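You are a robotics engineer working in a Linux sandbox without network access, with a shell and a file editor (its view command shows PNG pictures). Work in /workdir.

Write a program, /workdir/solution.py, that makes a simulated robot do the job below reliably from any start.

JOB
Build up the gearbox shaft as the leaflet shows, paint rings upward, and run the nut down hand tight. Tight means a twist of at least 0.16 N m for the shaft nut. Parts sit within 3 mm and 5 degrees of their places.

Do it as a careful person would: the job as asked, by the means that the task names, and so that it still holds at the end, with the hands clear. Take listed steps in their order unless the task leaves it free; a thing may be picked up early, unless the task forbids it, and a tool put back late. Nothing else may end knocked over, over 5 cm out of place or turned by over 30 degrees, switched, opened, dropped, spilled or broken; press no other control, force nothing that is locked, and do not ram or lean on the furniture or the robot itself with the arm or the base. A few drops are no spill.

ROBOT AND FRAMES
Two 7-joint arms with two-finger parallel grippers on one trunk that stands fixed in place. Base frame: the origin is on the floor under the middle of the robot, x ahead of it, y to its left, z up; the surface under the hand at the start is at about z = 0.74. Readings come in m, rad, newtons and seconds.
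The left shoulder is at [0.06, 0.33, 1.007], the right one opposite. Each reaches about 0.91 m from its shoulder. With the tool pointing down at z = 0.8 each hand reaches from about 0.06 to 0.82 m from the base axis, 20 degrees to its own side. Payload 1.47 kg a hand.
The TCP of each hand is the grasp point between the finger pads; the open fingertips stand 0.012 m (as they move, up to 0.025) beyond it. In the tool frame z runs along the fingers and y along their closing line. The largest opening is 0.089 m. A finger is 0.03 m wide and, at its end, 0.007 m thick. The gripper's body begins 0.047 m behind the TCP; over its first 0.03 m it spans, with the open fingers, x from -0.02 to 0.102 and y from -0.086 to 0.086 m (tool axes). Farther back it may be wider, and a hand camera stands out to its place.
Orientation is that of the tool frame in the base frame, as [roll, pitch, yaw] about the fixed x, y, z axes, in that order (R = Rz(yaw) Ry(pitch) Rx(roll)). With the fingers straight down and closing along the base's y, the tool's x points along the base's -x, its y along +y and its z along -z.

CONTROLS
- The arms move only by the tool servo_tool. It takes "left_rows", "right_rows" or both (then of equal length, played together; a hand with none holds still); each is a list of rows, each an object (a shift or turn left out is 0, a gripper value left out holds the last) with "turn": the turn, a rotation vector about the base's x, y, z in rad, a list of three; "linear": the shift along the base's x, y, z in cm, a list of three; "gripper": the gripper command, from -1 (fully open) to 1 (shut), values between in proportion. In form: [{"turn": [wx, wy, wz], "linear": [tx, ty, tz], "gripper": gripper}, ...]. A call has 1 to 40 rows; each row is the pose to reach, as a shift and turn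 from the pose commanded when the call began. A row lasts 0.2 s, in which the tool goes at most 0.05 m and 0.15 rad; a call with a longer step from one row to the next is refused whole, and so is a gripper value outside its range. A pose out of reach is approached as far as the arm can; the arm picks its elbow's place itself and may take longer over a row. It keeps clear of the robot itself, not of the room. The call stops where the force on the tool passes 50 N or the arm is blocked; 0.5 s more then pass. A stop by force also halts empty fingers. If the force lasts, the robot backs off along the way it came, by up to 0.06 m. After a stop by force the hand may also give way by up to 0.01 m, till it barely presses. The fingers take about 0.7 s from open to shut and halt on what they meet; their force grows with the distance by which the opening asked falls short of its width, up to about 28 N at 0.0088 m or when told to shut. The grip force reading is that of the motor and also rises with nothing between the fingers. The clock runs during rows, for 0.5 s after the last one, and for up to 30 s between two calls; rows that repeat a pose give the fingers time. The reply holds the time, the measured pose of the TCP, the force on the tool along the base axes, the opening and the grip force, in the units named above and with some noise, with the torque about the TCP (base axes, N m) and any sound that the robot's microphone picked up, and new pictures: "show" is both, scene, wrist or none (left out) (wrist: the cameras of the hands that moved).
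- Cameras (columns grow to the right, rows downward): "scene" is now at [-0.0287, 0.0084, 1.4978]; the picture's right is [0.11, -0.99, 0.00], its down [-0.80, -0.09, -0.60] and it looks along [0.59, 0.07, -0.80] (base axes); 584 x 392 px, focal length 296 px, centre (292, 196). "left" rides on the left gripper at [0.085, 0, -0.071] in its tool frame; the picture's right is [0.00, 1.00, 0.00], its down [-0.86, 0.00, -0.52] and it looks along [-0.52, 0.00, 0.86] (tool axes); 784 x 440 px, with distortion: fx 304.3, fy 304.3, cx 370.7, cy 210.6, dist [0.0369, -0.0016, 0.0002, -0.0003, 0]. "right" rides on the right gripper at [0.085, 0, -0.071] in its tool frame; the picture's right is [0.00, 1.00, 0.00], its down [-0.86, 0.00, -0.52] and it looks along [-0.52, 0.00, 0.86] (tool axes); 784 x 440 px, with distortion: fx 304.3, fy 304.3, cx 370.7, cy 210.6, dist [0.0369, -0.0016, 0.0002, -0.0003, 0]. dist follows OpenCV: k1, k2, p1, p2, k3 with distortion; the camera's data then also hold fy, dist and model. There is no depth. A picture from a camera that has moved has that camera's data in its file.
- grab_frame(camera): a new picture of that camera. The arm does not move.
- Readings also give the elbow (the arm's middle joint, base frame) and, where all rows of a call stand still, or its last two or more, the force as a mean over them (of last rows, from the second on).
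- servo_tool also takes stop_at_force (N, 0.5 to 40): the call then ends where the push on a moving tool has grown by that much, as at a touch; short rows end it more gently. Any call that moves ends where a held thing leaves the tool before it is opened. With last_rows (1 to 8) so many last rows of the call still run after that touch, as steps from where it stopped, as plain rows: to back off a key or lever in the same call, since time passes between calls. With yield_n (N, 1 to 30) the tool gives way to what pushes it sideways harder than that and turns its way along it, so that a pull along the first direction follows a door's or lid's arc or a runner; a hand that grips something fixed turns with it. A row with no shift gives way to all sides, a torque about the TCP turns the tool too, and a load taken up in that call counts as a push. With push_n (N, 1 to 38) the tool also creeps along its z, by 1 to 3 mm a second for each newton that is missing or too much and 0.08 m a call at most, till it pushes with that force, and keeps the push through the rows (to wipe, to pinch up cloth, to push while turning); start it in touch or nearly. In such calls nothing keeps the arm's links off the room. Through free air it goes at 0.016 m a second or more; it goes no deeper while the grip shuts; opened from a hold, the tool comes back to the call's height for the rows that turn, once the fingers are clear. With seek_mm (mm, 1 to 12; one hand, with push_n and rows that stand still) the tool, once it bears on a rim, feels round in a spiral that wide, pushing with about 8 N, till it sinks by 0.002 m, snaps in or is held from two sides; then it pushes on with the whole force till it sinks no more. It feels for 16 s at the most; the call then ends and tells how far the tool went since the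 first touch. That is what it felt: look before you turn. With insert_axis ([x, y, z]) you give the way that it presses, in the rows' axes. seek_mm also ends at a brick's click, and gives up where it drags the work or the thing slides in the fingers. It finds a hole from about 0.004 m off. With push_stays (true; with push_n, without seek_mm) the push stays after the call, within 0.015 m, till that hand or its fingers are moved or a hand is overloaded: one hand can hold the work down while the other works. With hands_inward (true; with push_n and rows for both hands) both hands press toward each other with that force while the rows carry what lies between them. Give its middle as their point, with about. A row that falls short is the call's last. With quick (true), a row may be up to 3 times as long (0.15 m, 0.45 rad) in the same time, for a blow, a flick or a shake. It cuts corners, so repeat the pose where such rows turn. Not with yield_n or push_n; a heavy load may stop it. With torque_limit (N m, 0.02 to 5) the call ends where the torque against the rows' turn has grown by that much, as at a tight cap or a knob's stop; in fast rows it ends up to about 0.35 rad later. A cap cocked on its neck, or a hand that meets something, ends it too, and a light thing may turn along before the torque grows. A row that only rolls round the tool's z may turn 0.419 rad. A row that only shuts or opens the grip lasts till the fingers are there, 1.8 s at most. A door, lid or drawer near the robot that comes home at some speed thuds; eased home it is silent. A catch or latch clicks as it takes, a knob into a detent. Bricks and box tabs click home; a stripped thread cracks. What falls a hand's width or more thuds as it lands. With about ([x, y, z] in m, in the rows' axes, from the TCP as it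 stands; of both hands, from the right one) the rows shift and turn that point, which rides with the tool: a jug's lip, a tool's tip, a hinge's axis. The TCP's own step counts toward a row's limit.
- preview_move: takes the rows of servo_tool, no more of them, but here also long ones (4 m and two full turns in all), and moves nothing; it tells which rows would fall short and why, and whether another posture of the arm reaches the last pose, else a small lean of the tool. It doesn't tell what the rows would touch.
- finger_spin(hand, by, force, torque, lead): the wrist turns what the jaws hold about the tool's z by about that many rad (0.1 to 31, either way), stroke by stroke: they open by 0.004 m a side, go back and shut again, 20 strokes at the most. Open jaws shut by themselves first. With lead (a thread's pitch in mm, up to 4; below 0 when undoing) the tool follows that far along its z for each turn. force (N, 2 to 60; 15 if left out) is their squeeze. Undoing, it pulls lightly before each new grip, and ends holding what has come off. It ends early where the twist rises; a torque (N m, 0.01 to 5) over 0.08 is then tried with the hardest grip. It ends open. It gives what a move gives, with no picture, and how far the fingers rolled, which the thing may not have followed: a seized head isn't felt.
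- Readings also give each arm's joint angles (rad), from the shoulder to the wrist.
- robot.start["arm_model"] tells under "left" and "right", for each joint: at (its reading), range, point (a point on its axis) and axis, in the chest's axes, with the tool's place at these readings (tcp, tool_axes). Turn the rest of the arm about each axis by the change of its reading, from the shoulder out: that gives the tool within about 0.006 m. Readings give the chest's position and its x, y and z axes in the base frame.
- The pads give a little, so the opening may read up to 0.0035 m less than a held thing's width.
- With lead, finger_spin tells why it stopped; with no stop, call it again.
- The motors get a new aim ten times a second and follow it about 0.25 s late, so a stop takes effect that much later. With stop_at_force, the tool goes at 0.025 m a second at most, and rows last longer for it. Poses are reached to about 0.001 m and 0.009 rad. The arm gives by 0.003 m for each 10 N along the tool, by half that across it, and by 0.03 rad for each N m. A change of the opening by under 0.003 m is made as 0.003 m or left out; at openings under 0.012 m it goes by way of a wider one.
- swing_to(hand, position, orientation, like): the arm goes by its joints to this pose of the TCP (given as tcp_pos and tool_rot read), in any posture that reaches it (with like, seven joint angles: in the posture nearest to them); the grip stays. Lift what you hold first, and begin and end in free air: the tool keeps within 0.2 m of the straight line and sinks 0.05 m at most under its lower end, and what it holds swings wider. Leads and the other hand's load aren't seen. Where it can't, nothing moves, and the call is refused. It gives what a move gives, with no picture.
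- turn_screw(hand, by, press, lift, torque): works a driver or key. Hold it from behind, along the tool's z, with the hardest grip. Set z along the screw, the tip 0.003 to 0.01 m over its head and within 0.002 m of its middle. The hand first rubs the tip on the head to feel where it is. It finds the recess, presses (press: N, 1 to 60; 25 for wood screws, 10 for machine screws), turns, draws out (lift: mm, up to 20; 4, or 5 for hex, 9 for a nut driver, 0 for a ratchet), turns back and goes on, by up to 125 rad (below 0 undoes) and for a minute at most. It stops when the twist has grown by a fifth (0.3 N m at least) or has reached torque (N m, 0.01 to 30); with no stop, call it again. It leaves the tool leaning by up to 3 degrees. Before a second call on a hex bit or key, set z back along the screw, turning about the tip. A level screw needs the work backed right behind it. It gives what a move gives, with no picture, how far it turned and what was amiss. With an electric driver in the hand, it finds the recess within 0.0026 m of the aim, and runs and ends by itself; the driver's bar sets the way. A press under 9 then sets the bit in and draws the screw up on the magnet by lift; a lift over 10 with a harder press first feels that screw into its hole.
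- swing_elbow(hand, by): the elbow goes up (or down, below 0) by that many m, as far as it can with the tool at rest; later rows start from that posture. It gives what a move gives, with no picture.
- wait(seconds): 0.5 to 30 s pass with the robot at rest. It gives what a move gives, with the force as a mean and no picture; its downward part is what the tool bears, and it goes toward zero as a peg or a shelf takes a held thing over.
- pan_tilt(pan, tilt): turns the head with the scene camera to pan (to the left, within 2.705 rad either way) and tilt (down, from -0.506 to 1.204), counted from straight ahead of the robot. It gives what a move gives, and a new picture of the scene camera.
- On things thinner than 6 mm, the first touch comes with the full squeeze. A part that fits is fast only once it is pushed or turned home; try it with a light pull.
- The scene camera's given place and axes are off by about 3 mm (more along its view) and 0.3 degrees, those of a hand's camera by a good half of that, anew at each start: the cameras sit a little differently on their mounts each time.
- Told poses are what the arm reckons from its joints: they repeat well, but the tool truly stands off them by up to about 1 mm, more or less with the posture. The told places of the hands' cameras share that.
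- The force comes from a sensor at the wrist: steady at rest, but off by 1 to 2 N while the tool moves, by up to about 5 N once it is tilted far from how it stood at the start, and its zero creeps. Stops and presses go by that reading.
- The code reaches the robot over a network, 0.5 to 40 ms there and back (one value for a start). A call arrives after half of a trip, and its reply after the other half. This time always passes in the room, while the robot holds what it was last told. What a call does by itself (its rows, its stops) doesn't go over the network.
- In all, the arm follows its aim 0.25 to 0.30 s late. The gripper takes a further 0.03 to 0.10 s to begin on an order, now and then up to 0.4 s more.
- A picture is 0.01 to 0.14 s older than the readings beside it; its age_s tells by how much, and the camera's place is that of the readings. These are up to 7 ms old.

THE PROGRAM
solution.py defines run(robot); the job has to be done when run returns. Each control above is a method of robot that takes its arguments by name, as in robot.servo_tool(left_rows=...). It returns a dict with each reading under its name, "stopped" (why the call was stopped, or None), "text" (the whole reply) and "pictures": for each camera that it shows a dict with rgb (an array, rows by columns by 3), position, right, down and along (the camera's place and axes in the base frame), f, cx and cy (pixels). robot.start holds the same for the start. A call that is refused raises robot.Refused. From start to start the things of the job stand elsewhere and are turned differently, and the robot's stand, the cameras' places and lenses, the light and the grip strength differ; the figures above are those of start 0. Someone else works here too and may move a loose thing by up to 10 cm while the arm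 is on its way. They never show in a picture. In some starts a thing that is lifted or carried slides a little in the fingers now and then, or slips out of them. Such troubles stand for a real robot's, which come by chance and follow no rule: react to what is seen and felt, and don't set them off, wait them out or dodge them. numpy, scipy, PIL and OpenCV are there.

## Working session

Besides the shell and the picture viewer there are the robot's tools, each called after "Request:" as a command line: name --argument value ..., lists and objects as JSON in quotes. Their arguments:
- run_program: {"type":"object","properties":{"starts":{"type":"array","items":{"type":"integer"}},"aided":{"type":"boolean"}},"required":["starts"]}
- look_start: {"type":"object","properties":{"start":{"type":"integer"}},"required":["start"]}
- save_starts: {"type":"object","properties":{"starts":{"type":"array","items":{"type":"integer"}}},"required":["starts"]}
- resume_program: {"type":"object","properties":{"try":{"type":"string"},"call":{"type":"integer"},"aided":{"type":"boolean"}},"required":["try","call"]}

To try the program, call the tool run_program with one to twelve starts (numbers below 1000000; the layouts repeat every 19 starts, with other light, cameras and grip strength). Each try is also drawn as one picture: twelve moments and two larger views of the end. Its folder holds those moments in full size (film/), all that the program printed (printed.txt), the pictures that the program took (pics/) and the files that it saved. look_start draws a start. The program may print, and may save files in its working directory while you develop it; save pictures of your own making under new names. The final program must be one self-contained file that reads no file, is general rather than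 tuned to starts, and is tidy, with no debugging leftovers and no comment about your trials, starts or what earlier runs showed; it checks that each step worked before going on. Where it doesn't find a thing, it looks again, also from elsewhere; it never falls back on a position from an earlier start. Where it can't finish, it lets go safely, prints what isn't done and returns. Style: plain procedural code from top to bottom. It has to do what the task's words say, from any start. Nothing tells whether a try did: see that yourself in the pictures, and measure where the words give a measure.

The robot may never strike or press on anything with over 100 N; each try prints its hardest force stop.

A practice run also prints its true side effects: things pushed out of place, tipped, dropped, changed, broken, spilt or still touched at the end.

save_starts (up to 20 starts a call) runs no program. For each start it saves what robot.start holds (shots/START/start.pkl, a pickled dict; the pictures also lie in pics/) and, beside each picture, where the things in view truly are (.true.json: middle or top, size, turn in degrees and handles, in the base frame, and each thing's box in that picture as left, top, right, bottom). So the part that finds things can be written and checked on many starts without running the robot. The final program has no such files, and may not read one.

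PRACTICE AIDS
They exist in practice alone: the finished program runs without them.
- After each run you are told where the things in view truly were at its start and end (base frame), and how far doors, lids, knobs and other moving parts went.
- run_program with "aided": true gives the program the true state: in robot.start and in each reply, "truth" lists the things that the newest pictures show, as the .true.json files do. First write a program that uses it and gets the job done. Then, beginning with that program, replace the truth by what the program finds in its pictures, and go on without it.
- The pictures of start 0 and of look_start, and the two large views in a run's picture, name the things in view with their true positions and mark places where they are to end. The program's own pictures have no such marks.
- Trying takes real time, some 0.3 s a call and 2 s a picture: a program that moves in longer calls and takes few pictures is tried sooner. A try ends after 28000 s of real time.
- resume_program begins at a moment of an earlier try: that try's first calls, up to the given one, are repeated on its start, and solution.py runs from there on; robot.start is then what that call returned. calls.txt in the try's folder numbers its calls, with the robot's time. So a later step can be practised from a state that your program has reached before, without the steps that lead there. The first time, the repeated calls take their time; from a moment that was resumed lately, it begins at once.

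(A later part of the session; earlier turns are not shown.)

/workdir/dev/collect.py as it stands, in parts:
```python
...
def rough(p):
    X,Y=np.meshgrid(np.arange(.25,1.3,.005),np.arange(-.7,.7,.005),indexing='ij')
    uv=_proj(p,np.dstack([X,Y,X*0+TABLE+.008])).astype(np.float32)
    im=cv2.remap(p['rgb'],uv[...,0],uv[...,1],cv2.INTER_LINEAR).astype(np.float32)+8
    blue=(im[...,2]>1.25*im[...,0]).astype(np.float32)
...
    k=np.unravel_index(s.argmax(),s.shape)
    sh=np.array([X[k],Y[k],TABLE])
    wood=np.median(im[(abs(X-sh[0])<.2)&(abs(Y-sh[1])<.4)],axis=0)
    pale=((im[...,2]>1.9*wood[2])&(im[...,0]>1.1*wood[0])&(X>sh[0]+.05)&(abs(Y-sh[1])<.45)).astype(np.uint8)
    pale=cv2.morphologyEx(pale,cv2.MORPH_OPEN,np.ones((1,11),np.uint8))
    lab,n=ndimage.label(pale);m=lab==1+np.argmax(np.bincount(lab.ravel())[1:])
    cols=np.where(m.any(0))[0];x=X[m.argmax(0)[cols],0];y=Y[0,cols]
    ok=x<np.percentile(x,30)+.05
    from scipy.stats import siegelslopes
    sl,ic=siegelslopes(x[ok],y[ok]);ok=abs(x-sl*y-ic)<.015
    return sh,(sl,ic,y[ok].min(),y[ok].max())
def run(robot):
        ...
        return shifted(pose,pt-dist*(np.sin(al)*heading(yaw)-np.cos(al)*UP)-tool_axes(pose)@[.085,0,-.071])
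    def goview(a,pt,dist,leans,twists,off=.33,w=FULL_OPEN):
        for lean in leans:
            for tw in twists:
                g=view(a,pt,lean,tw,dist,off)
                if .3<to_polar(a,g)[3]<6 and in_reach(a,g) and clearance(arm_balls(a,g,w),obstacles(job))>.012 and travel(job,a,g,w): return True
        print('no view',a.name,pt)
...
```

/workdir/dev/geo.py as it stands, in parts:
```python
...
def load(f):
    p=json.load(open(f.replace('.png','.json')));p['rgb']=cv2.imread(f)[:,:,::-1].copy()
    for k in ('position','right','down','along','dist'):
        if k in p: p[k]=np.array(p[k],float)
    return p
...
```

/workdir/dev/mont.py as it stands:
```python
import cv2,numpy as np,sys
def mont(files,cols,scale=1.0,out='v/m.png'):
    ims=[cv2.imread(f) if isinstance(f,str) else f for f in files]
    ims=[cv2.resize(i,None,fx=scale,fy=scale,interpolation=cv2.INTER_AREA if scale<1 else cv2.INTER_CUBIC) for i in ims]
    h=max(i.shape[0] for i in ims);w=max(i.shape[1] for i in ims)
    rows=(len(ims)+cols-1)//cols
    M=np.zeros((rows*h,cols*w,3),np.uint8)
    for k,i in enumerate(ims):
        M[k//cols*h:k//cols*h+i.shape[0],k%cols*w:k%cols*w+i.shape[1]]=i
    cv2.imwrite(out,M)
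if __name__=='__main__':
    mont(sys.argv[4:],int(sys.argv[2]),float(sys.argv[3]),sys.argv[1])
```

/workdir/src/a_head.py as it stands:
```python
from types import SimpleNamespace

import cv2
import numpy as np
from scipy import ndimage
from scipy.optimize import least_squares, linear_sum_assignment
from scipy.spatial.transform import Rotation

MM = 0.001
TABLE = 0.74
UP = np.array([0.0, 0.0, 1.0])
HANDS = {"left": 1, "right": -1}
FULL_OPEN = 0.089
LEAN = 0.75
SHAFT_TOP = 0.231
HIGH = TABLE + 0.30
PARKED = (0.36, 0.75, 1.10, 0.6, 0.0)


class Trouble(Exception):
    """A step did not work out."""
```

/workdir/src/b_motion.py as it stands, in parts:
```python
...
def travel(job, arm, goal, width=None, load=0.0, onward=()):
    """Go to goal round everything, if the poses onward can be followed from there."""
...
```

Request:
run_program --starts '[1,17]' --aided true

```text
start 1: the program crashed; ended at 59 s after 76 calls; force stops 0; side effects: none; picture: runs/008_start1/film.png
truly, at the start (base frame, m): thrust washer middle [0.544, 0.202, 0.754], turned -76.0 degrees; needle bearing middle [0.746, -0.11, 0.754], turned 91.0 degrees; red-ringed gear middle [0.578, 0.303, 0.754], turned -12.0 degrees; brass synchro ring middle [0.494, -0.321, 0.744], turned -88.0 degrees; synchro hub middle [0.44, 0.371, 0.746], turned 141.0 degrees; shift sleeve middle [0.613, -0.197, 0.752], turned -70.0 degrees; brass synchro ring middle [0.688, 0.23, 0.744], turned -137.0 degrees; needle bearing middle [0.533, 0.414, 0.754], turned -18.0 degrees; yellow-ringed gear middle [0.602, -0.313, 0.754], turned -80.0 degrees; thrust washer middle [0.473, -0.11, 0.754], turned -58.0 degrees; green-ringed gear middle [0.725, 0.053, 0.749], turned 105.0 degrees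; spacer tube middle [0.447, -0.394, 0.748], turned -65.0 degrees; blue-ringed gear middle [0.609, -0.098, 0.749], turned -39.0 degrees; ball bearing middle [0.724, 0.354, 0.747], turned 95.0 degrees; white-ringed gear middle [0.6, 0.449, 0.749], turned -92.0 degrees; dark lock washer middle [0.409, -0.205, 0.754], turned -77.0 degrees
truly, at the end (base frame, m): thrust washer middle [0.544, 0.202, 0.754], turned -76.0 degrees; needle bearing middle [0.746, -0.11, 0.754], turned 91.0 degrees; red-ringed gear middle [0.578, 0.303, 0.754], turned -12.0 degrees; brass synchro ring middle [0.494, -0.321, 0.744], turned -88.0 degrees; synchro hub middle [0.44, 0.371, 0.746], turned 141.0 degrees; shift sleeve middle [0.613, -0.197, 0.752], turned -70.0 degrees; brass synchro ring middle [0.688, 0.23, 0.744], turned -137.0 degrees; needle bearing middle [0.533, 0.414, 0.754], turned -18.0 degrees; yellow-ringed gear middle [0.602, -0.313, 0.754], turned -80.0 degrees; thrust washer middle [0.473, -0.11, 0.754], turned -58.0 degrees; green-ringed gear middle [0.725, 0.053, 0.749], turned 105.0 degrees; spacer tube middle [0.447, -0.394, 0.748], turned -65.0 degrees; blue-ringed gear middle [0.609, -0.098, 0.749], turned -39.0 degrees; ball bearing middle [0.724, 0.354, 0.747], turned 95.0 degrees; white-ringed gear middle [0.6, 0.449, 0.749], turned -92.0 degrees; dark lock washer middle [0.409, -0.205, 0.754], turned -77.0 degrees
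[0.25  0.405 0.74 ] (np.float64(0.1), np.float64(0.8205000000000005), np.float64(-0.03999999999999937), np.float64(0.2500000000000009))
no view right [0.13  0.295 0.74 ]
no view right [0.25  0.405 0.971]
no view right [0.25  0.405 0.971]
no view right [0.578 0.303 0.75 ]
Traceback (most recent call last):
  File "solution.py", line 321, in run
    if rng.random()<.4 and goview(a,t.at+[0,0,0.005],.135,(LEAN,),(.5,1.,1.5),off=.25): D['hover'].append((t.t,snap(a)))
                           ~~~~~~^^^^^^^^^^^^^^^^^^^^^^^^^^^^^^^^^^^^^^^^^^^^^^^^^^^^^
  File "solution.py", line 308, in goview
    if .3<to_polar(a,g)[3]<6 and in_reach(a,g) and clearance(arm_balls(a,g,w),obstacles(job))>.012 and travel(job,a,g,w): return True
                                                                                                       ~~~~~~^^^^^^^^^^^
  File "solution.py", line 252, in travel
    raise Trouble(stopped)
<run_path>.Trouble: the arm fell short

start 17: the program crashed; ended at 72 s after 65 calls; force stops 1, the hardest at 50 N; side effects: none; picture: runs/008_start17/film.png
truly, at the start (base frame, m): thrust washer middle [0.565, 0.087, 0.754], turned -90.0 degrees; needle bearing middle [0.592, -0.318, 0.754], turned 157.0 degrees; red-ringed gear middle [0.765, 0.304, 0.754], turned 113.0 degrees; brass synchro ring middle [0.661, -0.508, 0.744], turned -7.0 degrees; synchro hub middle [0.661, 0.088, 0.746], turned 98.0 degrees; shift sleeve middle [0.493, -0.422, 0.752], turned -161.0 degrees; brass synchro ring middle [0.531, 0.409, 0.744], turned 165.0 degrees; needle bearing middle [0.485, -0.021, 0.754], turned -155.0 degrees; yellow-ringed gear middle [0.715, -0.147, 0.754], turned 107.0 degrees; thrust washer middle [0.571, -0.215,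 0.754], turned -59.0 degrees; green-ringed gear middle [0.598, 0.272, 0.749], turned 86.0 degrees; spacer tube middle [0.665, -0.339, 0.748], turned 47.0 degrees; blue-ringed gear middle [0.513, -0.545, 0.749], turned -87.0 degrees; ball bearing middle [0.859, 0.205, 0.747], turned 103.0 degrees; white-ringed gear middle [0.49, 0.285, 0.749], turned 17.0 degrees; dark lock washer middle [0.522, -0.333, 0.754], turned -101.0 degrees
truly, at the end (base frame, m): thrust washer middle [0.565, 0.087, 0.754], turned -90.0 degrees; needle bearing middle [0.592, -0.318, 0.754], turned 157.0 degrees; red-ringed gear middle [0.765, 0.304, 0.754], turned 113.0 degrees; synchro hub middle [0.661, 0.088, 0.746], turned 98.0 degrees; brass synchro ring middle [0.531, 0.409, 0.744], turned 165.0 degrees; needle bearing middle [0.485, -0.021, 0.754], turned -155.0 degrees; yellow-ringed gear middle [0.715, -0.147, 0.754], turned 107.0 degrees; thrust washer middle [0.571, -0.215, 0.754], turned -59.0 degrees; green-ringed gear middle [0.598, 0.272, 0.749], turned 86.0 degrees; spacer tube middle [0.665, -0.339, 0.748], turned 47.0 degrees; ball bearing middle [0.859, 0.205, 0.747], turned 103.0 degrees; white-ringed gear middle [0.49, 0.285, 0.749], turned 17.0 degrees; shaft nut middle [0.572, 0.161, 0.747], turned -172.0 degrees; washer rest middle [0.571, -0.215, 0.748], turned -59.0 degrees; washer rest middle [0.565, 0.087, 0.748], turned -90.0 degrees; leaflet middle [0.903, -0.145, 0.873], turned -82.0 degrees
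[0.25  0.345 0.74 ] (np.float64(0.0), np.float64(0.9200000000000006), np.float64(-0.09999999999999942), np.float64(0.07000000000000073))
no view right [0.25  0.345 0.971]
no view right [0.25  0.345 0.971]
Traceback (most recent call last):
  File "solution.py", line 320, in run
    if goview(a,t.at+[0,0,.01],.16,(0,.25,.5),(.5,1.,1.5,2.)): D['look'].append((t.t,snap(a)))
       ~~~~~~^^^^^^^^^^^^^^^^^^^^^^^^^^^^^^^^^^^^^^^^^^^^^^^^
  File "solution.py", line 308, in goview
    if .3<to_polar(a,g)[3]<6 and in_reach(a,g) and clearance(arm_balls(a,g,w),obstacles(job))>.012 and travel(job,a,g,w): return True
                                                                                                       ~~~~~~^^^^^^^^^^^
  File "solution.py", line 252, in travel
    raise Trouble(stopped)
<run_path>.Trouble: stopped in row 8 (right hand): the force on the tool passed its limit at 50 N (the readings are from after the stop); the commanded pose is now the measured one
```

```bash
cd /workdir; python3 - <<'E'
import re
s=open('dev/collect.py').read()
s=re.sub(r"    s=cv2.blur\(blue.*\n","    warm=(im[...,0]>1.15*im[...,2]).astype(np.float32)\n    s=cv2.blur(blue,(25,25),borderType=cv2.BORDER_CONSTANT)*cv2.blur(warm,(61,61),borderType=cv2.BORDER_CONSTANT)*(X<.85)*(X>.36)\n",s)
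open('dev/collect.py','w').write(s)
E
cat src/a_head.py src/b_motion.py dev/collect.py > solution.py; python3 - <<'E'
import pickle,solution as s,sys,glob
sys.path.insert(0,'dev')
from geo import load
for i in range(19):
    print(i,s.rough(pickle.load(open(f'shots/{i}/start.pkl','rb'))['pictures']['scene'])[0],end=' ')
for f in glob.glob('runs/008*/pics/*scene.png'): print(f,s.rough(load(f)))
E
python3 dev/mont.py v/a.png 2 1.2 runs/008_start1/pics/00[1-9]_scene.png runs/008_start17/pics/00[1-9]_scene.png
```

```text
0 [0.535 0.05  0.74 ] 1 [0.59 0.05 0.74] 2 [ 0.635 -0.01   0.74 ] 3 [5.85000000e-01 6.66133815e-16 7.40000000e-01] 4 [0.49 0.05 0.74] 5 [ 0.63  -0.105  0.74 ] 6 [ 0.575 -0.055  0.74 ] 7 [0.59  0.005 0.74 ] 8 [ 0.645 -0.04   0.74 ] 9 [0.58 0.05 0.74] 10 [0.58  0.105 0.74 ] 11 [ 0.53 -0.01  0.74] 12 [ 0.585 -0.095  0.74 ] 13 [0.54 0.1  0.74] 14 [ 0.535 -0.1    0.74 ] 15 [0.485 0.005 0.74 ] 16 [0.53 0.15 0.74] 17 [ 0.63 -0.05  0.74] 18 [5.85000000e-01 6.66133815e-16 7.40000000e-01] runs/008_start17/pics/000_scene.png (array([ 0.63, -0.05,  0.74]), (np.float64(-0.12244897959183673), np.float64(0.7876020408163271), np.float64(-0.35999999999999965), np.float64(0.18000000000000083)))
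runs/008_start17/pics/004_scene.png (array([ 0.63, -0.05,  0.74]), (np.float64(-0.13043478260869565), np.float64(0.784456521739131), np.float64(-0.35999999999999965), np.float64(-0.0749999999999994)))
runs/008_start1/pics/000_scene.png (array([0.59, 0.05, 0.74]), (np.float64(0.10471491228070176), np.float64(0.8219106359649128), np.float64(-0.16499999999999948), np.float64(0.2500000000000009)))
runs/008_start1/pics/004_scene.png (array([0.59, 0.05, 0.74]), (np.float64(0.1), np.float64(0.8220000000000004), np.float64(-0.16499999999999948), np.float64(0.2500000000000009)))
```

View /workdir/v/a.png

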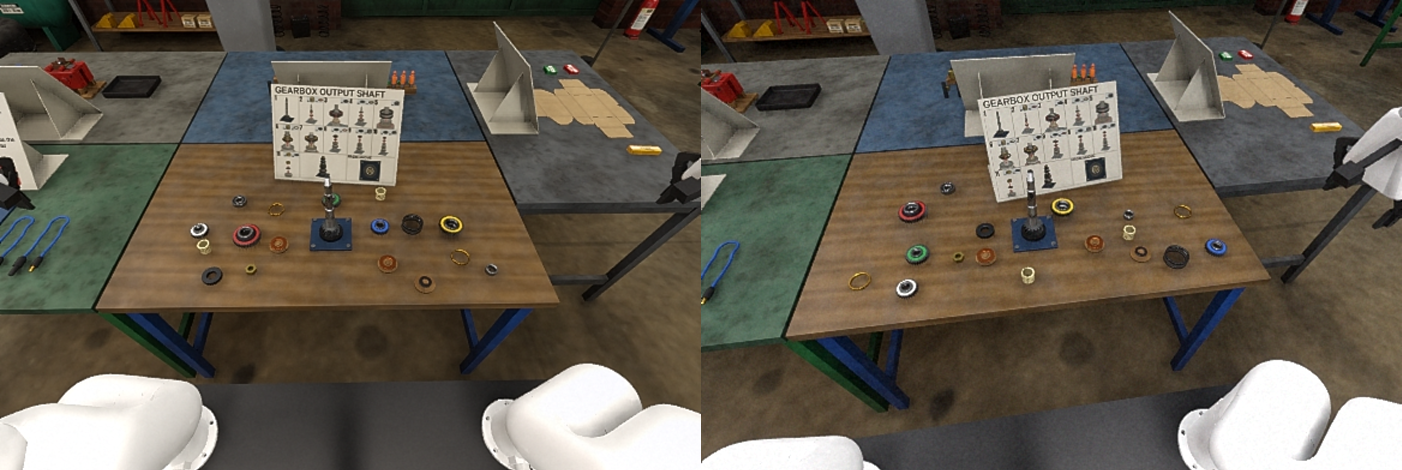

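```bash
cd /workdir; sed -i 's|    pale=cv2.morphologyEx(pale,cv2.MORPH_OPEN,np.ones((1,11),np.uint8))|    pale=cv2.morphologyEx(cv2.morphologyEx(pale,cv2.MORPH_CLOSE,np.ones((1,15),np.uint8)),cv2.MORPH_OPEN,np.ones((1,15),np.uint8))|' dev/collect.py
python3 - <<'E'
s=open('dev/collect.py').read()
s=s.replace("and travel(job,a,g,w): return True","and trav(a,g,w): return True")
s=s.replace("    def goview(","""    def trav(a,g,w):
        try: return travel(job,a,g,w)
        except Trouble as e: print('TROUBLE',e,g,[l for l in job.reply['text'].split('\\n') if 'reach' in l or 'joint' in l])
    def goview(""")
open('dev/collect.py','w').write(s)
E
cat src/a_head.py src/b_motion.py dev/collect.py > solution.py; python3 - <<'E'
import pickle,solution as s,sys,glob
sys.path.insert(0,'dev')
from geo import load
for f in glob.glob('runs/008*/pics/004*scene.png'): print(f,s.rough(load(f)))
E
```

```text
runs/008_start17/pics/004_scene.png (array([ 0.63, -0.05,  0.74]), (np.float64(-0.13333333333333333), np.float64(0.7833333333333339), np.float64(-0.35999999999999965), np.float64(0.05000000000000071)))
runs/008_start1/pics/004_scene.png (array([0.59, 0.05, 0.74]), (np.float64(0.09615384615384616), np.float64(0.821538461538462), np.float64(-0.16499999999999948), np.float64(0.2500000000000009)))
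```

Request:
run_program --starts '[1,2,3,4,5,7,8,10,12,14,15,17]' --aided true

```text
start 1: the program ran to its end; ended at 72 s after 83 calls; force stops 0; side effects: none; picture: runs/009_start1/film.png
truly, at the start (base frame, m): thrust washer middle [0.544, 0.202, 0.754], turned -76.0 degrees; needle bearing middle [0.746, -0.11, 0.754], turned 91.0 degrees; red-ringed gear middle [0.578, 0.303, 0.754], turned -12.0 degrees; brass synchro ring middle [0.494, -0.321, 0.744], turned -88.0 degrees; synchro hub middle [0.44, 0.371, 0.746], turned 141.0 degrees; shift sleeve middle [0.613, -0.197, 0.752], turned -70.0 degrees; brass synchro ring middle [0.688, 0.23, 0.744], turned -137.0 degrees; needle bearing middle [0.533, 0.414, 0.754], turned -18.0 degrees; yellow-ringed gear middle [0.602, -0.313, 0.754], turned -80.0 degrees; thrust washer middle [0.473, -0.11, 0.754], turned -58.0 degrees; green-ringed gear middle [0.725, 0.053, 0.749], turned 105.0 degrees; spacer tube middle [0.447, -0.394, 0.748], turned -65.0 degrees; blue-ringed gear middle [0.609, -0.098, 0.749], turned -39.0 degrees; ball bearing middle [0.724, 0.354, 0.747], turned 95.0 degrees; white-ringed gear middle [0.6, 0.449, 0.749], turned -92.0 degrees; dark lock washer middle [0.409, -0.205, 0.754], turned -77.0 degrees
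truly, at the end (base frame, m): thrust washer middle [0.544, 0.202, 0.754], turned -76.0 degrees; needle bearing middle [0.746, -0.11, 0.754], turned 91.0 degrees; red-ringed gear middle [0.578, 0.303, 0.754], turned -12.0 degrees; brass synchro ring middle [0.494, -0.321, 0.744], turned -88.0 degrees; synchro hub middle [0.44, 0.371, 0.746], turned 141.0 degrees; shift sleeve middle [0.613, -0.197, 0.752], turned -70.0 degrees; brass synchro ring middle [0.688, 0.23, 0.744], turned -137.0 degrees; needle bearing middle [0.533, 0.414, 0.754], turned -18.0 degrees; yellow-ringed gear middle [0.602, -0.313, 0.754], turned -80.0 degrees; thrust washer middle [0.473, -0.11, 0.754], turned -58.0 degrees; green-ringed gear middle [0.725, 0.053, 0.749], turned 105.0 degrees; spacer tube middle [0.447, -0.394, 0.748], turned -65.0 degrees; blue-ringed gear middle [0.609, -0.098, 0.749], turned -39.0 degrees; ball bearing middle [0.724, 0.354, 0.747], turned 95.0 degrees; white-ringed gear middle [0.6, 0.449, 0.749], turned -92.0 degrees; dark lock washer middle [0.409, -0.205, 0.754], turned -77.0 degrees
[0.59 0.05 0.74] (np.float64(0.0975609756097561), np.float64(0.8212804878048785), np.float64(-0.16499999999999948), np.float64(0.2500000000000009))

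start 2: the program ran to its end; ended at 55 s after 62 calls; force stops 0; side effects: none; picture: runs/009_start2/film.png
truly, at the start (base frame, m): thrust washer middle [0.458, 0.122, 0.754], turned -71.0 degrees; needle bearing middle [0.647, 0.149, 0.754], turned -66.0 degrees; red-ringed gear middle [0.745, 0.148, 0.754], turned 92.0 degrees; brass synchro ring middle [0.569, -0.429, 0.744], turned -167.0 degrees; synchro hub middle [0.49, 0.005, 0.746], turned -73.0 degrees; shift sleeve middle [0.659, -0.369, 0.752], turned -8.0 degrees; brass synchro ring middle [0.621, 0.448, 0.744], turned -119.0 degrees; needle bearing middle [0.738, 0.049, 0.754], turned -156.0 degrees; yellow-ringed gear middle [0.693, -0.245, 0.754], turned 143.0 degrees; thrust washer middle [0.487, -0.127, 0.754], turned -85.0 degrees; green-ringed gear middle [0.683, 0.303, 0.749], turned 150.0 degrees; spacer tube middle [0.492, -0.333, 0.748], turned 50.0 degrees; blue-ringed gear middle [0.703, -0.117, 0.749], turned 33.0 degrees; ball bearing middle [0.528, 0.409, 0.747], turned -144.0 degrees; white-ringed gear middle [0.564, 0.281, 0.749], turned -177.0 degrees; dark lock washer middle [0.578, -0.244, 0.754], turned -111.0 degrees
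truly, at the end (base frame, m): thrust washer middle [0.458, 0.122, 0.754], turned -71.0 degrees; needle bearing middle [0.647, 0.149, 0.754], turned -66.0 degrees; red-ringed gear middle [0.745, 0.148, 0.754], turned 92.0 degrees; brass synchro ring middle [0.569, -0.429, 0.744], turned -167.0 degrees; synchro hub middle [0.49, 0.005, 0.746], turned -73.0 degrees; shift sleeve middle [0.752, -0.354, 0.752], turned -7.0 degrees; brass synchro ring middle [0.621, 0.448, 0.744], turned -119.0 degrees; needle bearing middle [0.738, 0.049, 0.754], turned -156.0 degrees; yellow-ringed gear middle [0.693, -0.245, 0.754], turned 143.0 degrees; thrust washer middle [0.487, -0.127, 0.754], turned -85.0 degrees; green-ringed gear middle [0.683, 0.303, 0.749], turned 150.0 degrees; spacer tube middle [0.492, -0.333, 0.748], turned 50.0 degrees; blue-ringed gear middle [0.703, -0.117, 0.749], turned 33.0 degrees; ball bearing middle [0.528, 0.409, 0.747], turned -144.0 degrees; white-ringed gear middle [0.564, 0.281, 0.749], turned -177.0 degrees; dark lock washer middle [0.578, -0.244, 0.754], turned -111.0 degrees
[ 0.64 -0.01  0.74] (np.float64(-0.14285714285714285), np.float64(0.8350000000000006), np.float64(-0.22499999999999953), np.float64(0.19000000000000083))
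no view left [ 0.64  -0.01   0.971]
no view right [ 0.64  -0.01   0.971]
no view right [ 0.703 -0.117  0.745]

start 3: the program ran to its end; ended at 67 s after 71 calls; force stops 0; side effects: none; picture: runs/009_start3/film.png
truly, at the start (base frame, m): thrust washer middle [0.464, 0.147, 0.754], turned -96.0 degrees; needle bearing middle [0.377, -0.095, 0.754], turned 175.0 degrees; red-ringed gear middle [0.742, 0.383, 0.754], turned -30.0 degrees; brass synchro ring middle [0.609, -0.114, 0.744], turned -21.0 degrees; synchro hub middle [0.649, 0.27, 0.746], turned -173.0 degrees; shift sleeve middle [0.717, -0.183, 0.752], turned -36.0 degrees; brass synchro ring middle [0.568, 0.114, 0.744], turned 111.0 degrees; needle bearing middle [0.668, 0.118, 0.754], turned -171.0 degrees; yellow-ringed gear middle [0.685, -0.287, 0.754], turned 8.0 degrees; thrust washer middle [0.45, -0.124, 0.754], turned -73.0 degrees; green-ringed gear middle [0.458, 0.23, 0.749], turned -178.0 degrees; spacer tube middle [0.475, -0.334, 0.748], turned 147.0 degrees; blue-ringed gear middle [0.565, -0.235, 0.749], turned -114.0 degrees; ball bearing middle [0.555, 0.433, 0.747], turned -143.0 degrees; white-ringed gear middle [0.42, -0.018, 0.749], turned -62.0 degrees; dark lock washer middle [0.458, -0.212, 0.754], turned -78.0 degrees
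truly, at the end (base frame, m): thrust washer middle [0.464, 0.147, 0.754], turned -96.0 degrees; needle bearing middle [0.377, -0.095, 0.754], turned 175.0 degrees; red-ringed gear middle [0.742, 0.383, 0.754], turned -30.0 degrees; brass synchro ring middle [0.609, -0.114, 0.744], turned -21.0 degrees; synchro hub middle [0.649, 0.27, 0.746], turned -173.0 degrees; shift sleeve middle [0.717, -0.183, 0.752], turned -36.0 degrees; brass synchro ring middle [0.568, 0.114, 0.744], turned 111.0 degrees; needle bearing middle [0.668, 0.118, 0.754], turned -171.0 degrees; yellow-ringed gear middle [0.685, -0.287, 0.754], turned 8.0 degrees; thrust washer middle [0.45, -0.124, 0.754], turned -73.0 degrees; green-ringed gear middle [0.458, 0.23, 0.749], turned -178.0 degrees; spacer tube middle [0.475, -0.334, 0.748], turned 147.0 degrees; blue-ringed gear middle [0.565, -0.235, 0.749], turned -114.0 degrees; ball bearing middle [0.555, 0.433, 0.747], turned -143.0 degrees; white-ringed gear middle [0.42, -0.018, 0.749], turned -62.0 degrees; dark lock washer middle [0.458, -0.212, 0.754], turned -78.0 degrees
[5.85000000e-01 6.66133815e-16 7.40000000e-01] (np.float64(0.0), np.float64(0.8000000000000005), np.float64(-0.25999999999999956), np.float64(0.1600000000000008))

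start 4: the program ran to its end; ended at 58 s after 62 calls; force stops 0; side effects: none; picture: runs/009_start4/film.png
truly, at the start (base frame, m): thrust washer middle [0.373, 0.224, 0.754], turned -51.0 degrees; needle bearing middle [0.639, -0.088, 0.754], turned 65.0 degrees; red-ringed gear middle [0.531, 0.194, 0.754], turned -62.0 degrees; brass synchro ring middle [0.404, -0.392, 0.744], turned 51.0 degrees; synchro hub middle [0.611, 0.076, 0.746], turned 52.0 degrees; shift sleeve middle [0.557, -0.274, 0.752], turned 23.0 degrees; brass synchro ring middle [0.305, 0.324, 0.744], turned -72.0 degrees; needle bearing middle [0.702, 0.199, 0.754], turned 93.0 degrees; yellow-ringed gear middle [0.545, -0.143, 0.754], turned -20.0 degrees; thrust washer middle [0.398, -0.12, 0.754], turned -70.0 degrees; green-ringed gear middle [0.73, 0.365, 0.749], turned -150.0 degrees; spacer tube middle [0.312, -0.078, 0.748], turned -61.0 degrees; blue-ringed gear middle [0.337, 0.033, 0.749], turned -5.0 degrees; ball bearing middle [0.502, 0.392, 0.747], turned -36.0 degrees; white-ringed gear middle [0.383, 0.478, 0.749], turned -120.0 degrees; dark lock washer middle [0.435, -0.275, 0.754], turned -67.0 degrees
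truly, at the end (base frame, m): thrust washer middle [0.373, 0.224, 0.754], turned -51.0 degrees; needle bearing middle [0.639, -0.088, 0.754], turned 65.0 degrees; red-ringed gear middle [0.531, 0.194, 0.754], turned -62.0 degrees; brass synchro ring middle [0.404, -0.392, 0.744], turned 51.0 degrees; synchro hub middle [0.611, 0.076, 0.746], turned 52.0 degrees; shift sleeve middle [0.557, -0.274, 0.752], turned 23.0 degrees; brass synchro ring middle [0.305, 0.324, 0.744], turned -72.0 degrees; needle bearing middle [0.702, 0.199, 0.754], turned 93.0 degrees; yellow-ringed gear middle [0.545, -0.143, 0.754], turned -20.0 degrees; thrust washer middle [0.398, -0.12, 0.754], turned -70.0 degrees; green-ringed gear middle [0.73, 0.365, 0.749], turned -150.0 degrees; spacer tube middle [0.312, -0.078, 0.748], turned -61.0 degrees; blue-ringed gear middle [0.337, 0.033, 0.749], turned -5.0 degrees; ball bearing middle [0.502, 0.392, 0.747], turned -36.0 degrees; white-ringed gear middle [0.383, 0.478, 0.749], turned -120.0 degrees; dark lock washer middle [0.435, -0.275, 0.754], turned -67.0 degrees
[0.49 0.05 0.74] (np.float64(-0.03225806451612903), np.float64(0.6820967741935487), np.float64(-0.2699999999999996), np.float64(0.21500000000000086))
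no view left [0.611 0.076 0.745]
no view left [0.702 0.199 0.75 ]
no view left [0.702 0.199 0.745]

start 5: the program ran to its end; ended at 57 s after 56 calls; force stops 0; side effects: none; picture: runs/009_start5/film.png
truly, at the start (base frame, m): thrust washer middle [0.49, 0.036, 0.754], turned -83.0 degrees; needle bearing middle [0.531, -0.128, 0.754], turned 31.0 degrees; red-ringed gear middle [0.719, 0.116, 0.754], turned -178.0 degrees; brass synchro ring middle [0.553, -0.495, 0.744], turned 105.0 degrees; synchro hub middle [0.604, 0.209, 0.746], turned 9.0 degrees; shift sleeve middle [0.66, -0.463, 0.752], turned 9.0 degrees; brass synchro ring middle [0.512, 0.171, 0.744], turned -43.0 degrees; needle bearing middle [0.791, -0.061, 0.754], turned -155.0 degrees; yellow-ringed gear middle [0.687, -0.223, 0.754], turned 108.0 degrees; thrust washer middle [0.578, -0.252, 0.754], turned -93.0 degrees; green-ringed gear middle [0.63, 0.409, 0.749], turned 46.0 degrees; spacer tube middle [0.465, -0.272, 0.748], turned 167.0 degrees; blue-ringed gear middle [0.759, 0.028, 0.749], turned -88.0 degrees; ball bearing middle [0.48, 0.337, 0.747], turned 131.0 degrees; white-ringed gear middle [0.532, -0.053, 0.749], turned 74.0 degrees; dark lock washer middle [0.583, -0.329, 0.754], turned -83.0 degrees
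truly, at the end (base frame, m): thrust washer middle [0.49, 0.036, 0.754], turned -83.0 degrees; needle bearing middle [0.531, -0.128, 0.754], turned 31.0 degrees; red-ringed gear middle [0.719, 0.116, 0.754], turned -178.0 degrees; brass synchro ring middle [0.553, -0.495, 0.744], turned 105.0 degrees; synchro hub middle [0.604, 0.209, 0.746], turned 9.0 degrees; shift sleeve middle [0.66, -0.463, 0.752], turned 9.0 degrees; brass synchro ring middle [0.512, 0.171, 0.744], turned -43.0 degrees; needle bearing middle [0.791, -0.061, 0.754], turned -155.0 degrees; yellow-ringed gear middle [0.687, -0.223, 0.754], turned 108.0 degrees; thrust washer middle [0.578, -0.252, 0.754], turned -93.0 degrees; green-ringed gear middle [0.63, 0.409, 0.749], turned 46.0 degrees; spacer tube middle [0.465, -0.272, 0.748], turned 167.0 degrees; blue-ringed gear middle [0.759, 0.028, 0.749], turned -88.0 degrees; ball bearing middle [0.48, 0.337, 0.747], turned 131.0 degrees; white-ringed gear middle [0.532, -0.053, 0.749], turned 74.0 degrees; dark lock washer middle [0.583, -0.329, 0.754], turned -83.0 degrees
[ 0.63  -0.105  0.74 ] (np.float64(-0.041666666666666664), np.float64(0.8618750000000006), np.float64(-0.35999999999999965), np.float64(0.06000000000000072))
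no view left [ 0.63  -0.105  0.971]
no view left [ 0.63  -0.105  0.971]
no view left [ 0.791 -0.061  0.75 ]

start 7: the program ran to its end; ended at 56 s after 56 calls; force stops 0; side effects: none; picture: runs/009_start7/film.png
truly, at the start (base frame, m): thrust washer middle [0.468, 0.156, 0.754], turned -115.0 degrees; needle bearing middle [0.612, -0.419, 0.754], turned -25.0 degrees; red-ringed gear middle [0.565, 0.141, 0.754], turned 175.0 degrees; brass synchro ring middle [0.518, -0.417, 0.744], turned 44.0 degrees; synchro hub middle [0.704, 0.034, 0.746], turned 99.0 degrees; shift sleeve middle [0.697, -0.139, 0.752], turned 150.0 degrees; brass synchro ring middle [0.675, 0.345, 0.744], turned -96.0 degrees; needle bearing middle [0.68, 0.152, 0.754], turned -88.0 degrees; yellow-ringed gear middle [0.579, -0.307, 0.754], turned -59.0 degrees; thrust washer middle [0.48, -0.133, 0.754], turned -62.0 degrees; green-ringed gear middle [0.524, 0.276, 0.749], turned -15.0 degrees; spacer tube middle [0.393, -0.334, 0.748], turned 148.0 degrees; blue-ringed gear middle [0.603, -0.161, 0.749], turned 170.0 degrees; ball bearing middle [0.461, 0.058, 0.747], turned 97.0 degrees; white-ringed gear middle [0.42, -0.02, 0.749], turned 96.0 degrees; dark lock washer middle [0.433, -0.245, 0.754], turned -96.0 degrees
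truly, at the end (base frame, m): thrust washer middle [0.468, 0.156, 0.754], turned -115.0 degrees; needle bearing middle [0.612, -0.419, 0.754], turned -25.0 degrees; red-ringed gear middle [0.565, 0.141, 0.754], turned 175.0 degrees; brass synchro ring middle [0.518, -0.417, 0.744], turned 44.0 degrees; synchro hub middle [0.704, 0.034, 0.746], turned 99.0 degrees; shift sleeve middle [0.697, -0.139, 0.752], turned 150.0 degrees; brass synchro ring middle [0.675, 0.345, 0.744], turned -96.0 degrees; needle bearing middle [0.68, 0.152, 0.754], turned -88.0 degrees; yellow-ringed gear middle [0.579, -0.307, 0.754], turned -59.0 degrees; thrust washer middle [0.48, -0.133, 0.754], turned -62.0 degrees; green-ringed gear middle [0.524, 0.276, 0.749], turned -15.0 degrees; spacer tube middle [0.393, -0.334, 0.748], turned 148.0 degrees; blue-ringed gear middle [0.603, -0.161, 0.749], turned 170.0 degrees; ball bearing middle [0.461, 0.058, 0.747], turned 97.0 degrees; white-ringed gear middle [0.42, -0.02, 0.749], turned 96.0 degrees; dark lock washer middle [0.433, -0.245, 0.754], turned -96.0 degrees
[0.59  0.005 0.74 ] (np.float64(0.0), np.float64(0.7900000000000005), np.float64(-0.2699999999999996), np.float64(0.1450000000000008))

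start 8: the program ran to its end; ended at 68 s after 66 calls; force stops 0; side effects: none; picture: runs/009_start8/film.png
truly, at the start (base frame, m): thrust washer middle [0.53, 0.1, 0.754], turned -83.0 degrees; needle bearing middle [0.788, 0.046, 0.754], turned 76.0 degrees; red-ringed gear middle [0.575, 0.235, 0.754], turned -85.0 degrees; brass synchro ring middle [0.618, -0.477, 0.744], turned 80.0 degrees; synchro hub middle [0.769, -0.036, 0.746], turned 6.0 degrees; shift sleeve middle [0.506, -0.102, 0.752], turned -120.0 degrees; brass synchro ring middle [0.479, 0.322, 0.744], turned 113.0 degrees; needle bearing middle [0.648, 0.105, 0.754], turned -21.0 degrees; yellow-ringed gear middle [0.617, -0.305, 0.754], turned -28.0 degrees; thrust washer middle [0.599, -0.202, 0.754], turned -64.0 degrees; green-ringed gear middle [0.762, 0.128, 0.749], turned 60.0 degrees; spacer tube middle [0.502, -0.46, 0.748], turned 8.0 degrees; blue-ringed gear middle [0.724, -0.208, 0.749], turned -3.0 degrees; ball bearing middle [0.721, 0.254, 0.747], turned 71.0 degrees; white-ringed gear middle [0.455, 0.222, 0.749], turned -15.0 degrees; dark lock washer middle [0.464, -0.224, 0.754], turned -113.0 degrees
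truly, at the end (base frame, m): thrust washer middle [0.53, 0.1, 0.754], turned -83.0 degrees; needle bearing middle [0.788, 0.046, 0.754], turned 76.0 degrees; red-ringed gear middle [0.575, 0.235, 0.754], turned -85.0 degrees; synchro hub middle [0.769, -0.036, 0.746], turned 6.0 degrees; shift sleeve middle [0.506, -0.102, 0.752], turned -120.0 degrees; brass synchro ring middle [0.479, 0.322, 0.744], turned 113.0 degrees; needle bearing middle [0.648, 0.105, 0.754], turned -21.0 degrees; yellow-ringed gear middle [0.546, -0.325, 0.754], turned -29.0 degrees; thrust washer middle [0.599, -0.202, 0.754], turned -64.0 degrees; green-ringed gear middle [0.762, 0.128, 0.749], turned 60.0 degrees; blue-ringed gear middle [0.724, -0.208, 0.749], turned -3.0 degrees; ball bearing middle [0.721, 0.254, 0.747], turned 71.0 degrees; white-ringed gear middle [0.455, 0.222, 0.749], turned -15.0 degrees; dark lock washer middle [0.464, -0.224, 0.754], turned -113.0 degrees; shaft nut middle [0.442, 0.015, 0.747], turned 147.0 degrees; washer rest middle [0.464, -0.224, 0.748], turned -113.0 degrees
[ 0.645 -0.04   0.74 ] (np.float64(-0.14285714285714285), np.float64(0.8575000000000006), np.float64(-0.34499999999999964), np.float64(0.07500000000000073))
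no view left [ 0.645 -0.04   0.971]
no view left [0.788 0.046 0.75 ]
no view left [ 0.769 -0.036  0.75 ]

start 10: the program ran to its end; ended at 73 s after 74 calls; force stops 0; side effects: none; picture: runs/009_start10/film.png
truly, at the start (base frame, m): thrust washer middle [0.417, 0.26, 0.754], turned -88.0 degrees; needle bearing middle [0.695, 0.044, 0.754], turned -92.0 degrees; red-ringed gear middle [0.638, 0.482, 0.754], turned -20.0 degrees; brass synchro ring middle [0.57, -0.3, 0.744], turned -74.0 degrees; synchro hub middle [0.785, 0.436, 0.746], turned 110.0 degrees; shift sleeve middle [0.606, -0.188, 0.752], turned -161.0 degrees; brass synchro ring middle [0.535, 0.549, 0.744], turned 77.0 degrees; needle bearing middle [0.49, 0.418, 0.754], turned 90.0 degrees; yellow-ringed gear middle [0.706, -0.063, 0.754], turned -100.0 degrees; thrust washer middle [0.453, -0.04, 0.754], turned -87.0 degrees; green-ringed gear middle [0.709, 0.184, 0.749], turned 77.0 degrees; spacer tube middle [0.467, -0.285, 0.748], turned -60.0 degrees; blue-ringed gear middle [0.552, -0.052, 0.749], turned -172.0 degrees; ball bearing middle [0.502, 0.35, 0.747], turned -94.0 degrees; white-ringed gear middle [0.455, 0.142, 0.749], turned 58.0 degrees; dark lock washer middle [0.491, -0.146, 0.754], turned -82.0 degrees
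truly, at the end (base frame, m): thrust washer middle [0.417, 0.26, 0.754], turned -88.0 degrees; needle bearing middle [0.695, 0.044, 0.754], turned -92.0 degrees; red-ringed gear middle [0.638, 0.482, 0.754], turned -20.0 degrees; synchro hub middle [0.785, 0.436, 0.746], turned 110.0 degrees; shift sleeve middle [0.606, -0.188, 0.752], turned -161.0 degrees; brass synchro ring middle [0.535, 0.549, 0.744], turned 77.0 degrees; needle bearing middle [0.49, 0.418, 0.754], turned 90.0 degrees; yellow-ringed gear middle [0.706, -0.063, 0.754], turned -100.0 degrees; thrust washer middle [0.453, -0.04, 0.754], turned -87.0 degrees; green-ringed gear middle [0.709, 0.184, 0.749], turned 77.0 degrees; blue-ringed gear middle [0.552, -0.052, 0.749], turned -172.0 degrees; ball bearing middle [0.502, 0.35, 0.747], turned -94.0 degrees; white-ringed gear middle [0.455, 0.142, 0.749], turned 58.0 degrees; dark lock washer middle [0.491, -0.146, 0.754], turned -82.0 degrees; shaft nut middle [0.47, 0.063, 0.747], turned -100.0 degrees; washer rest middle [0.453, -0.04, 0.748], turned -87.0 degrees
[0.58  0.105 0.74 ] (np.float64(-0.10128205128205128), np.float64(0.8083525641025646), np.float64(-0.16499999999999948), np.float64(0.2550000000000009))
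no view left [0.709 0.184 0.745]
no view right [0.58  0.105 0.971]

start 12: the program ran to its end; ended at 68 s after 65 calls; force stops 0; side effects: none; picture: runs/009_start12/film.png
truly, at the start (base frame, m): thrust washer middle [0.501, 0.065, 0.754], turned -59.0 degrees; needle bearing middle [0.554, -0.433, 0.754], turned 164.0 degrees; red-ringed gear middle [0.54, 0.177, 0.754], turned 164.0 degrees; brass synchro ring middle [0.474, -0.438, 0.744], turned 31.0 degrees; synchro hub middle [0.726, -0.11, 0.746], turned 90.0 degrees; shift sleeve middle [0.533, -0.593, 0.752], turned 149.0 degrees; brass synchro ring middle [0.403, 0.211, 0.744], turned 172.0 degrees; needle bearing middle [0.462, -0.15, 0.754], turned 79.0 degrees; yellow-ringed gear middle [0.672, -0.394, 0.754], turned 3.0 degrees; thrust washer middle [0.516, -0.273, 0.754], turned -76.0 degrees; green-ringed gear middle [0.701, 0.089, 0.749], turned -40.0 degrees; spacer tube middle [0.439, -0.226, 0.748], turned 13.0 degrees; blue-ringed gear middle [0.613, -0.268, 0.749], turned 59.0 degrees; ball bearing middle [0.602, 0.306, 0.747], turned -169.0 degrees; white-ringed gear middle [0.717, 0.21, 0.749], turned 172.0 degrees; dark lock washer middle [0.425, -0.309, 0.754], turned -101.0 degrees
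truly, at the end (base frame, m): thrust washer middle [0.501, 0.065, 0.754], turned -59.0 degrees; needle bearing middle [0.554, -0.433, 0.754], turned 164.0 degrees; red-ringed gear middle [0.54, 0.177, 0.754], turned 164.0 degrees; brass synchro ring middle [0.474, -0.438, 0.744], turned 31.0 degrees; synchro hub middle [0.726, -0.11, 0.746], turned 90.0 degrees; shift sleeve middle [0.533, -0.593, 0.752], turned 149.0 degrees; brass synchro ring middle [0.403, 0.211, 0.744], turned 172.0 degrees; needle bearing middle [0.462, -0.15, 0.754], turned 79.0 degrees; yellow-ringed gear middle [0.672, -0.394, 0.754], turned 3.0 degrees; thrust washer middle [0.516, -0.273, 0.754], turned -76.0 degrees; green-ringed gear middle [0.701, 0.089, 0.749], turned -40.0 degrees; spacer tube middle [0.439, -0.226, 0.748], turned 13.0 degrees; blue-ringed gear middle [0.613, -0.268, 0.749], turned 59.0 degrees; ball bearing middle [0.602, 0.306, 0.747], turned -169.0 degrees; white-ringed gear middle [0.717, 0.21, 0.749], turned 172.0 degrees; dark lock washer middle [0.425, -0.309, 0.754], turned -101.0 degrees
[ 0.58  -0.095  0.74 ] (np.float64(0.0), np.float64(0.7700000000000005), np.float64(-0.35999999999999965), np.float64(0.06000000000000072))
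no view left [ 0.58  -0.095  0.971]

start 14: the program ran to its end; ended at 81 s after 80 calls; force stops 0; side effects: none; picture: runs/009_start14/film.png
truly, at the start (base frame, m): thrust washer middle [0.369, -0.019, 0.754], turned -83.0 degrees; needle bearing middle [0.349, -0.37, 0.754], turned 113.0 degrees; red-ringed gear middle [0.54, 0.118, 0.754], turned 4.0 degrees; brass synchro ring middle [0.449, -0.482, 0.744], turned -78.0 degrees; synchro hub middle [0.401, -0.107, 0.746], turned 24.0 degrees; shift sleeve middle [0.655, -0.42, 0.752], turned 168.0 degrees; brass synchro ring middle [0.424, 0.09, 0.744], turned 171.0 degrees; needle bearing middle [0.327, -0.102, 0.754], turned 77.0 degrees; yellow-ringed gear middle [0.517, -0.283, 0.754], turned 10.0 degrees; thrust washer middle [0.371, -0.214, 0.754], turned -89.0 degrees; green-ringed gear middle [0.683, 0.13, 0.749], turned 67.0 degrees; spacer tube middle [0.381, -0.445, 0.748], turned -27.0 degrees; blue-ringed gear middle [0.668, -0.061, 0.749], turned 163.0 degrees; ball bearing middle [0.73, 0.234, 0.747], turned 70.0 degrees; white-ringed gear middle [0.349, 0.23, 0.749], turned -164.0 degrees; dark lock washer middle [0.504, -0.383, 0.754], turned -113.0 degrees
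truly, at the end (base frame, m): thrust washer middle [0.369, -0.019, 0.754], turned -83.0 degrees; needle bearing middle [0.349, -0.37, 0.754], turned 113.0 degrees; red-ringed gear middle [0.54, 0.118, 0.754], turned 4.0 degrees; brass synchro ring middle [0.449, -0.482, 0.744], turned -78.0 degrees; synchro hub middle [0.401, -0.107, 0.746], turned 24.0 degrees; shift sleeve middle [0.655, -0.42, 0.752], turned 168.0 degrees; brass synchro ring middle [0.424, 0.09, 0.744], turned 171.0 degrees; needle bearing middle [0.327, -0.102, 0.754], turned 77.0 degrees; yellow-ringed gear middle [0.517, -0.283, 0.754], turned 10.0 degrees; thrust washer middle [0.371, -0.214, 0.754], turned -89.0 degrees; green-ringed gear middle [0.683, 0.13, 0.749], turned 67.0 degrees; spacer tube middle [0.381, -0.445, 0.748], turned -27.0 degrees; blue-ringed gear middle [0.668, -0.061, 0.749], turned 163.0 degrees; ball bearing middle [0.73, 0.234, 0.747], turned 70.0 degrees; white-ringed gear middle [0.349, 0.23, 0.749], turned -164.0 degrees; dark lock washer middle [0.504, -0.383, 0.754], turned -113.0 degrees
[ 0.535 -0.1    0.74 ] (np.float64(0.05263157894736842), np.float64(0.7602631578947373), np.float64(-0.24999999999999956), np.float64(0.17000000000000082))

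start 15: the program ran to its end; ended at 82 s after 77 calls; force stops 0; side effects: none; picture: runs/009_start15/film.png
truly, at the start (base frame, m): thrust washer middle [0.361, 0.151, 0.754], turned -89.0 degrees; needle bearing middle [0.588, -0.099, 0.754], turned -99.0 degrees; red-ringed gear middle [0.522, 0.474, 0.754], turned -14.0 degrees; brass synchro ring middle [0.369, -0.385, 0.744], turned 54.0 degrees; synchro hub middle [0.345, 0.234, 0.746], turned -66.0 degrees; shift sleeve middle [0.324, -0.057, 0.752], turned 165.0 degrees; brass synchro ring middle [0.412, 0.495, 0.744], turned 30.0 degrees; needle bearing middle [0.517, 0.191, 0.754], turned -59.0 degrees; yellow-ringed gear middle [0.461, -0.249, 0.754], turned -81.0 degrees; thrust washer middle [0.303, -0.152, 0.754], turned -76.0 degrees; green-ringed gear middle [0.544, 0.328, 0.749], turned -132.0 degrees; spacer tube middle [0.559, -0.158, 0.748], turned 66.0 degrees; blue-ringed gear middle [0.616, -0.008, 0.749], turned 160.0 degrees; ball bearing middle [0.357, 0.347, 0.747], turned -117.0 degrees; white-ringed gear middle [0.336, 0.067, 0.749], turned -137.0 degrees; dark lock washer middle [0.37, -0.291, 0.754], turned -75.0 degrees
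truly, at the end (base frame, m): thrust washer middle [0.361, 0.151, 0.754], turned -89.0 degrees; needle bearing middle [0.588, -0.099, 0.754], turned -99.0 degrees; red-ringed gear middle [0.522, 0.474, 0.754], turned -14.0 degrees; brass synchro ring middle [0.369, -0.385, 0.744], turned 54.0 degrees; synchro hub middle [0.345, 0.234, 0.746], turned -66.0 degrees; shift sleeve middle [0.324, -0.057, 0.752], turned 165.0 degrees; brass synchro ring middle [0.412, 0.495, 0.744], turned 30.0 degrees; needle bearing middle [0.517, 0.191, 0.754], turned -59.0 degrees; yellow-ringed gear middle [0.461, -0.249, 0.754], turned -81.0 degrees; thrust washer middle [0.303, -0.152, 0.754], turned -76.0 degrees; green-ringed gear middle [0.544, 0.328, 0.749], turned -132.0 degrees; spacer tube middle [0.559, -0.158, 0.748], turned 66.0 degrees; blue-ringed gear middle [0.616, -0.008, 0.749], turned 160.0 degrees; ball bearing middle [0.357, 0.347, 0.747], turned -117.0 degrees; white-ringed gear middle [0.336, 0.067, 0.749], turned -137.0 degrees; dark lock washer middle [0.37, -0.291, 0.754], turned -75.0 degrees
[0.485 0.01  0.74 ] (np.float64(0.06594202898550725), np.float64(0.6848333333333336), np.float64(-0.09499999999999942), np.float64(0.32500000000000084))

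start 17: the program ran to its end; ended at 73 s after 71 calls; force stops 0; side effects: none; picture: runs/009_start17/film.png
truly, at the start (base frame, m): thrust washer middle [0.565, 0.087, 0.754], turned -90.0 degrees; needle bearing middle [0.592, -0.318, 0.754], turned 157.0 degrees; red-ringed gear middle [0.765, 0.304, 0.754], turned 113.0 degrees; brass synchro ring middle [0.661, -0.508, 0.744], turned -7.0 degrees; synchro hub middle [0.661, 0.088, 0.746], turned 98.0 degrees; shift sleeve middle [0.493, -0.422, 0.752], turned -161.0 degrees; brass synchro ring middle [0.531, 0.409, 0.744], turned 165.0 degrees; needle bearing middle [0.485, -0.021, 0.754], turned -155.0 degrees; yellow-ringed gear middle [0.715, -0.147, 0.754], turned 107.0 degrees; thrust washer middle [0.571, -0.215, 0.754], turned -59.0 degrees; green-ringed gear middle [0.598, 0.272, 0.749], turned 86.0 degrees; spacer tube middle [0.665, -0.339, 0.748], turned 47.0 degrees; blue-ringed gear middle [0.513, -0.545, 0.749], turned -87.0 degrees; ball bearing middle [0.859, 0.205, 0.747], turned 103.0 degrees; white-ringed gear middle [0.49, 0.285, 0.749], turned 17.0 degrees; dark lock washer middle [0.522, -0.333, 0.754], turned -101.0 degrees
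truly, at the end (base frame, m): thrust washer middle [0.565, 0.087, 0.754], turned -90.0 degrees; needle bearing middle [0.592, -0.318, 0.754], turned 157.0 degrees; red-ringed gear middle [0.765, 0.304, 0.754], turned 113.0 degrees; brass synchro ring middle [0.661, -0.508, 0.744], turned -7.0 degrees; synchro hub middle [0.661, 0.088, 0.746], turned 98.0 degrees; shift sleeve middle [0.493, -0.422, 0.752], turned -161.0 degrees; brass synchro ring middle [0.531, 0.409, 0.744], turned 165.0 degrees; needle bearing middle [0.485, -0.021, 0.754], turned -155.0 degrees; yellow-ringed gear middle [0.715, -0.147, 0.754], turned 107.0 degrees; thrust washer middle [0.571, -0.215, 0.754], turned -59.0 degrees; green-ringed gear middle [0.598, 0.272, 0.749], turned 86.0 degrees; spacer tube middle [0.665, -0.339, 0.748], turned 47.0 degrees; blue-ringed gear middle [0.513, -0.545, 0.749], turned -87.0 degrees; ball bearing middle [0.859, 0.205, 0.747], turned 103.0 degrees; white-ringed gear middle [0.49, 0.285, 0.749], turned 17.0 degrees; dark lock washer middle [0.522, -0.333, 0.754], turned -101.0 degrees
[ 0.63 -0.05  0.74] (np.float64(-0.13333333333333333), np.float64(0.7833333333333339), np.float64(-0.35999999999999965), np.float64(0.05000000000000071))
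no view left [ 0.63  -0.05   0.971]
```

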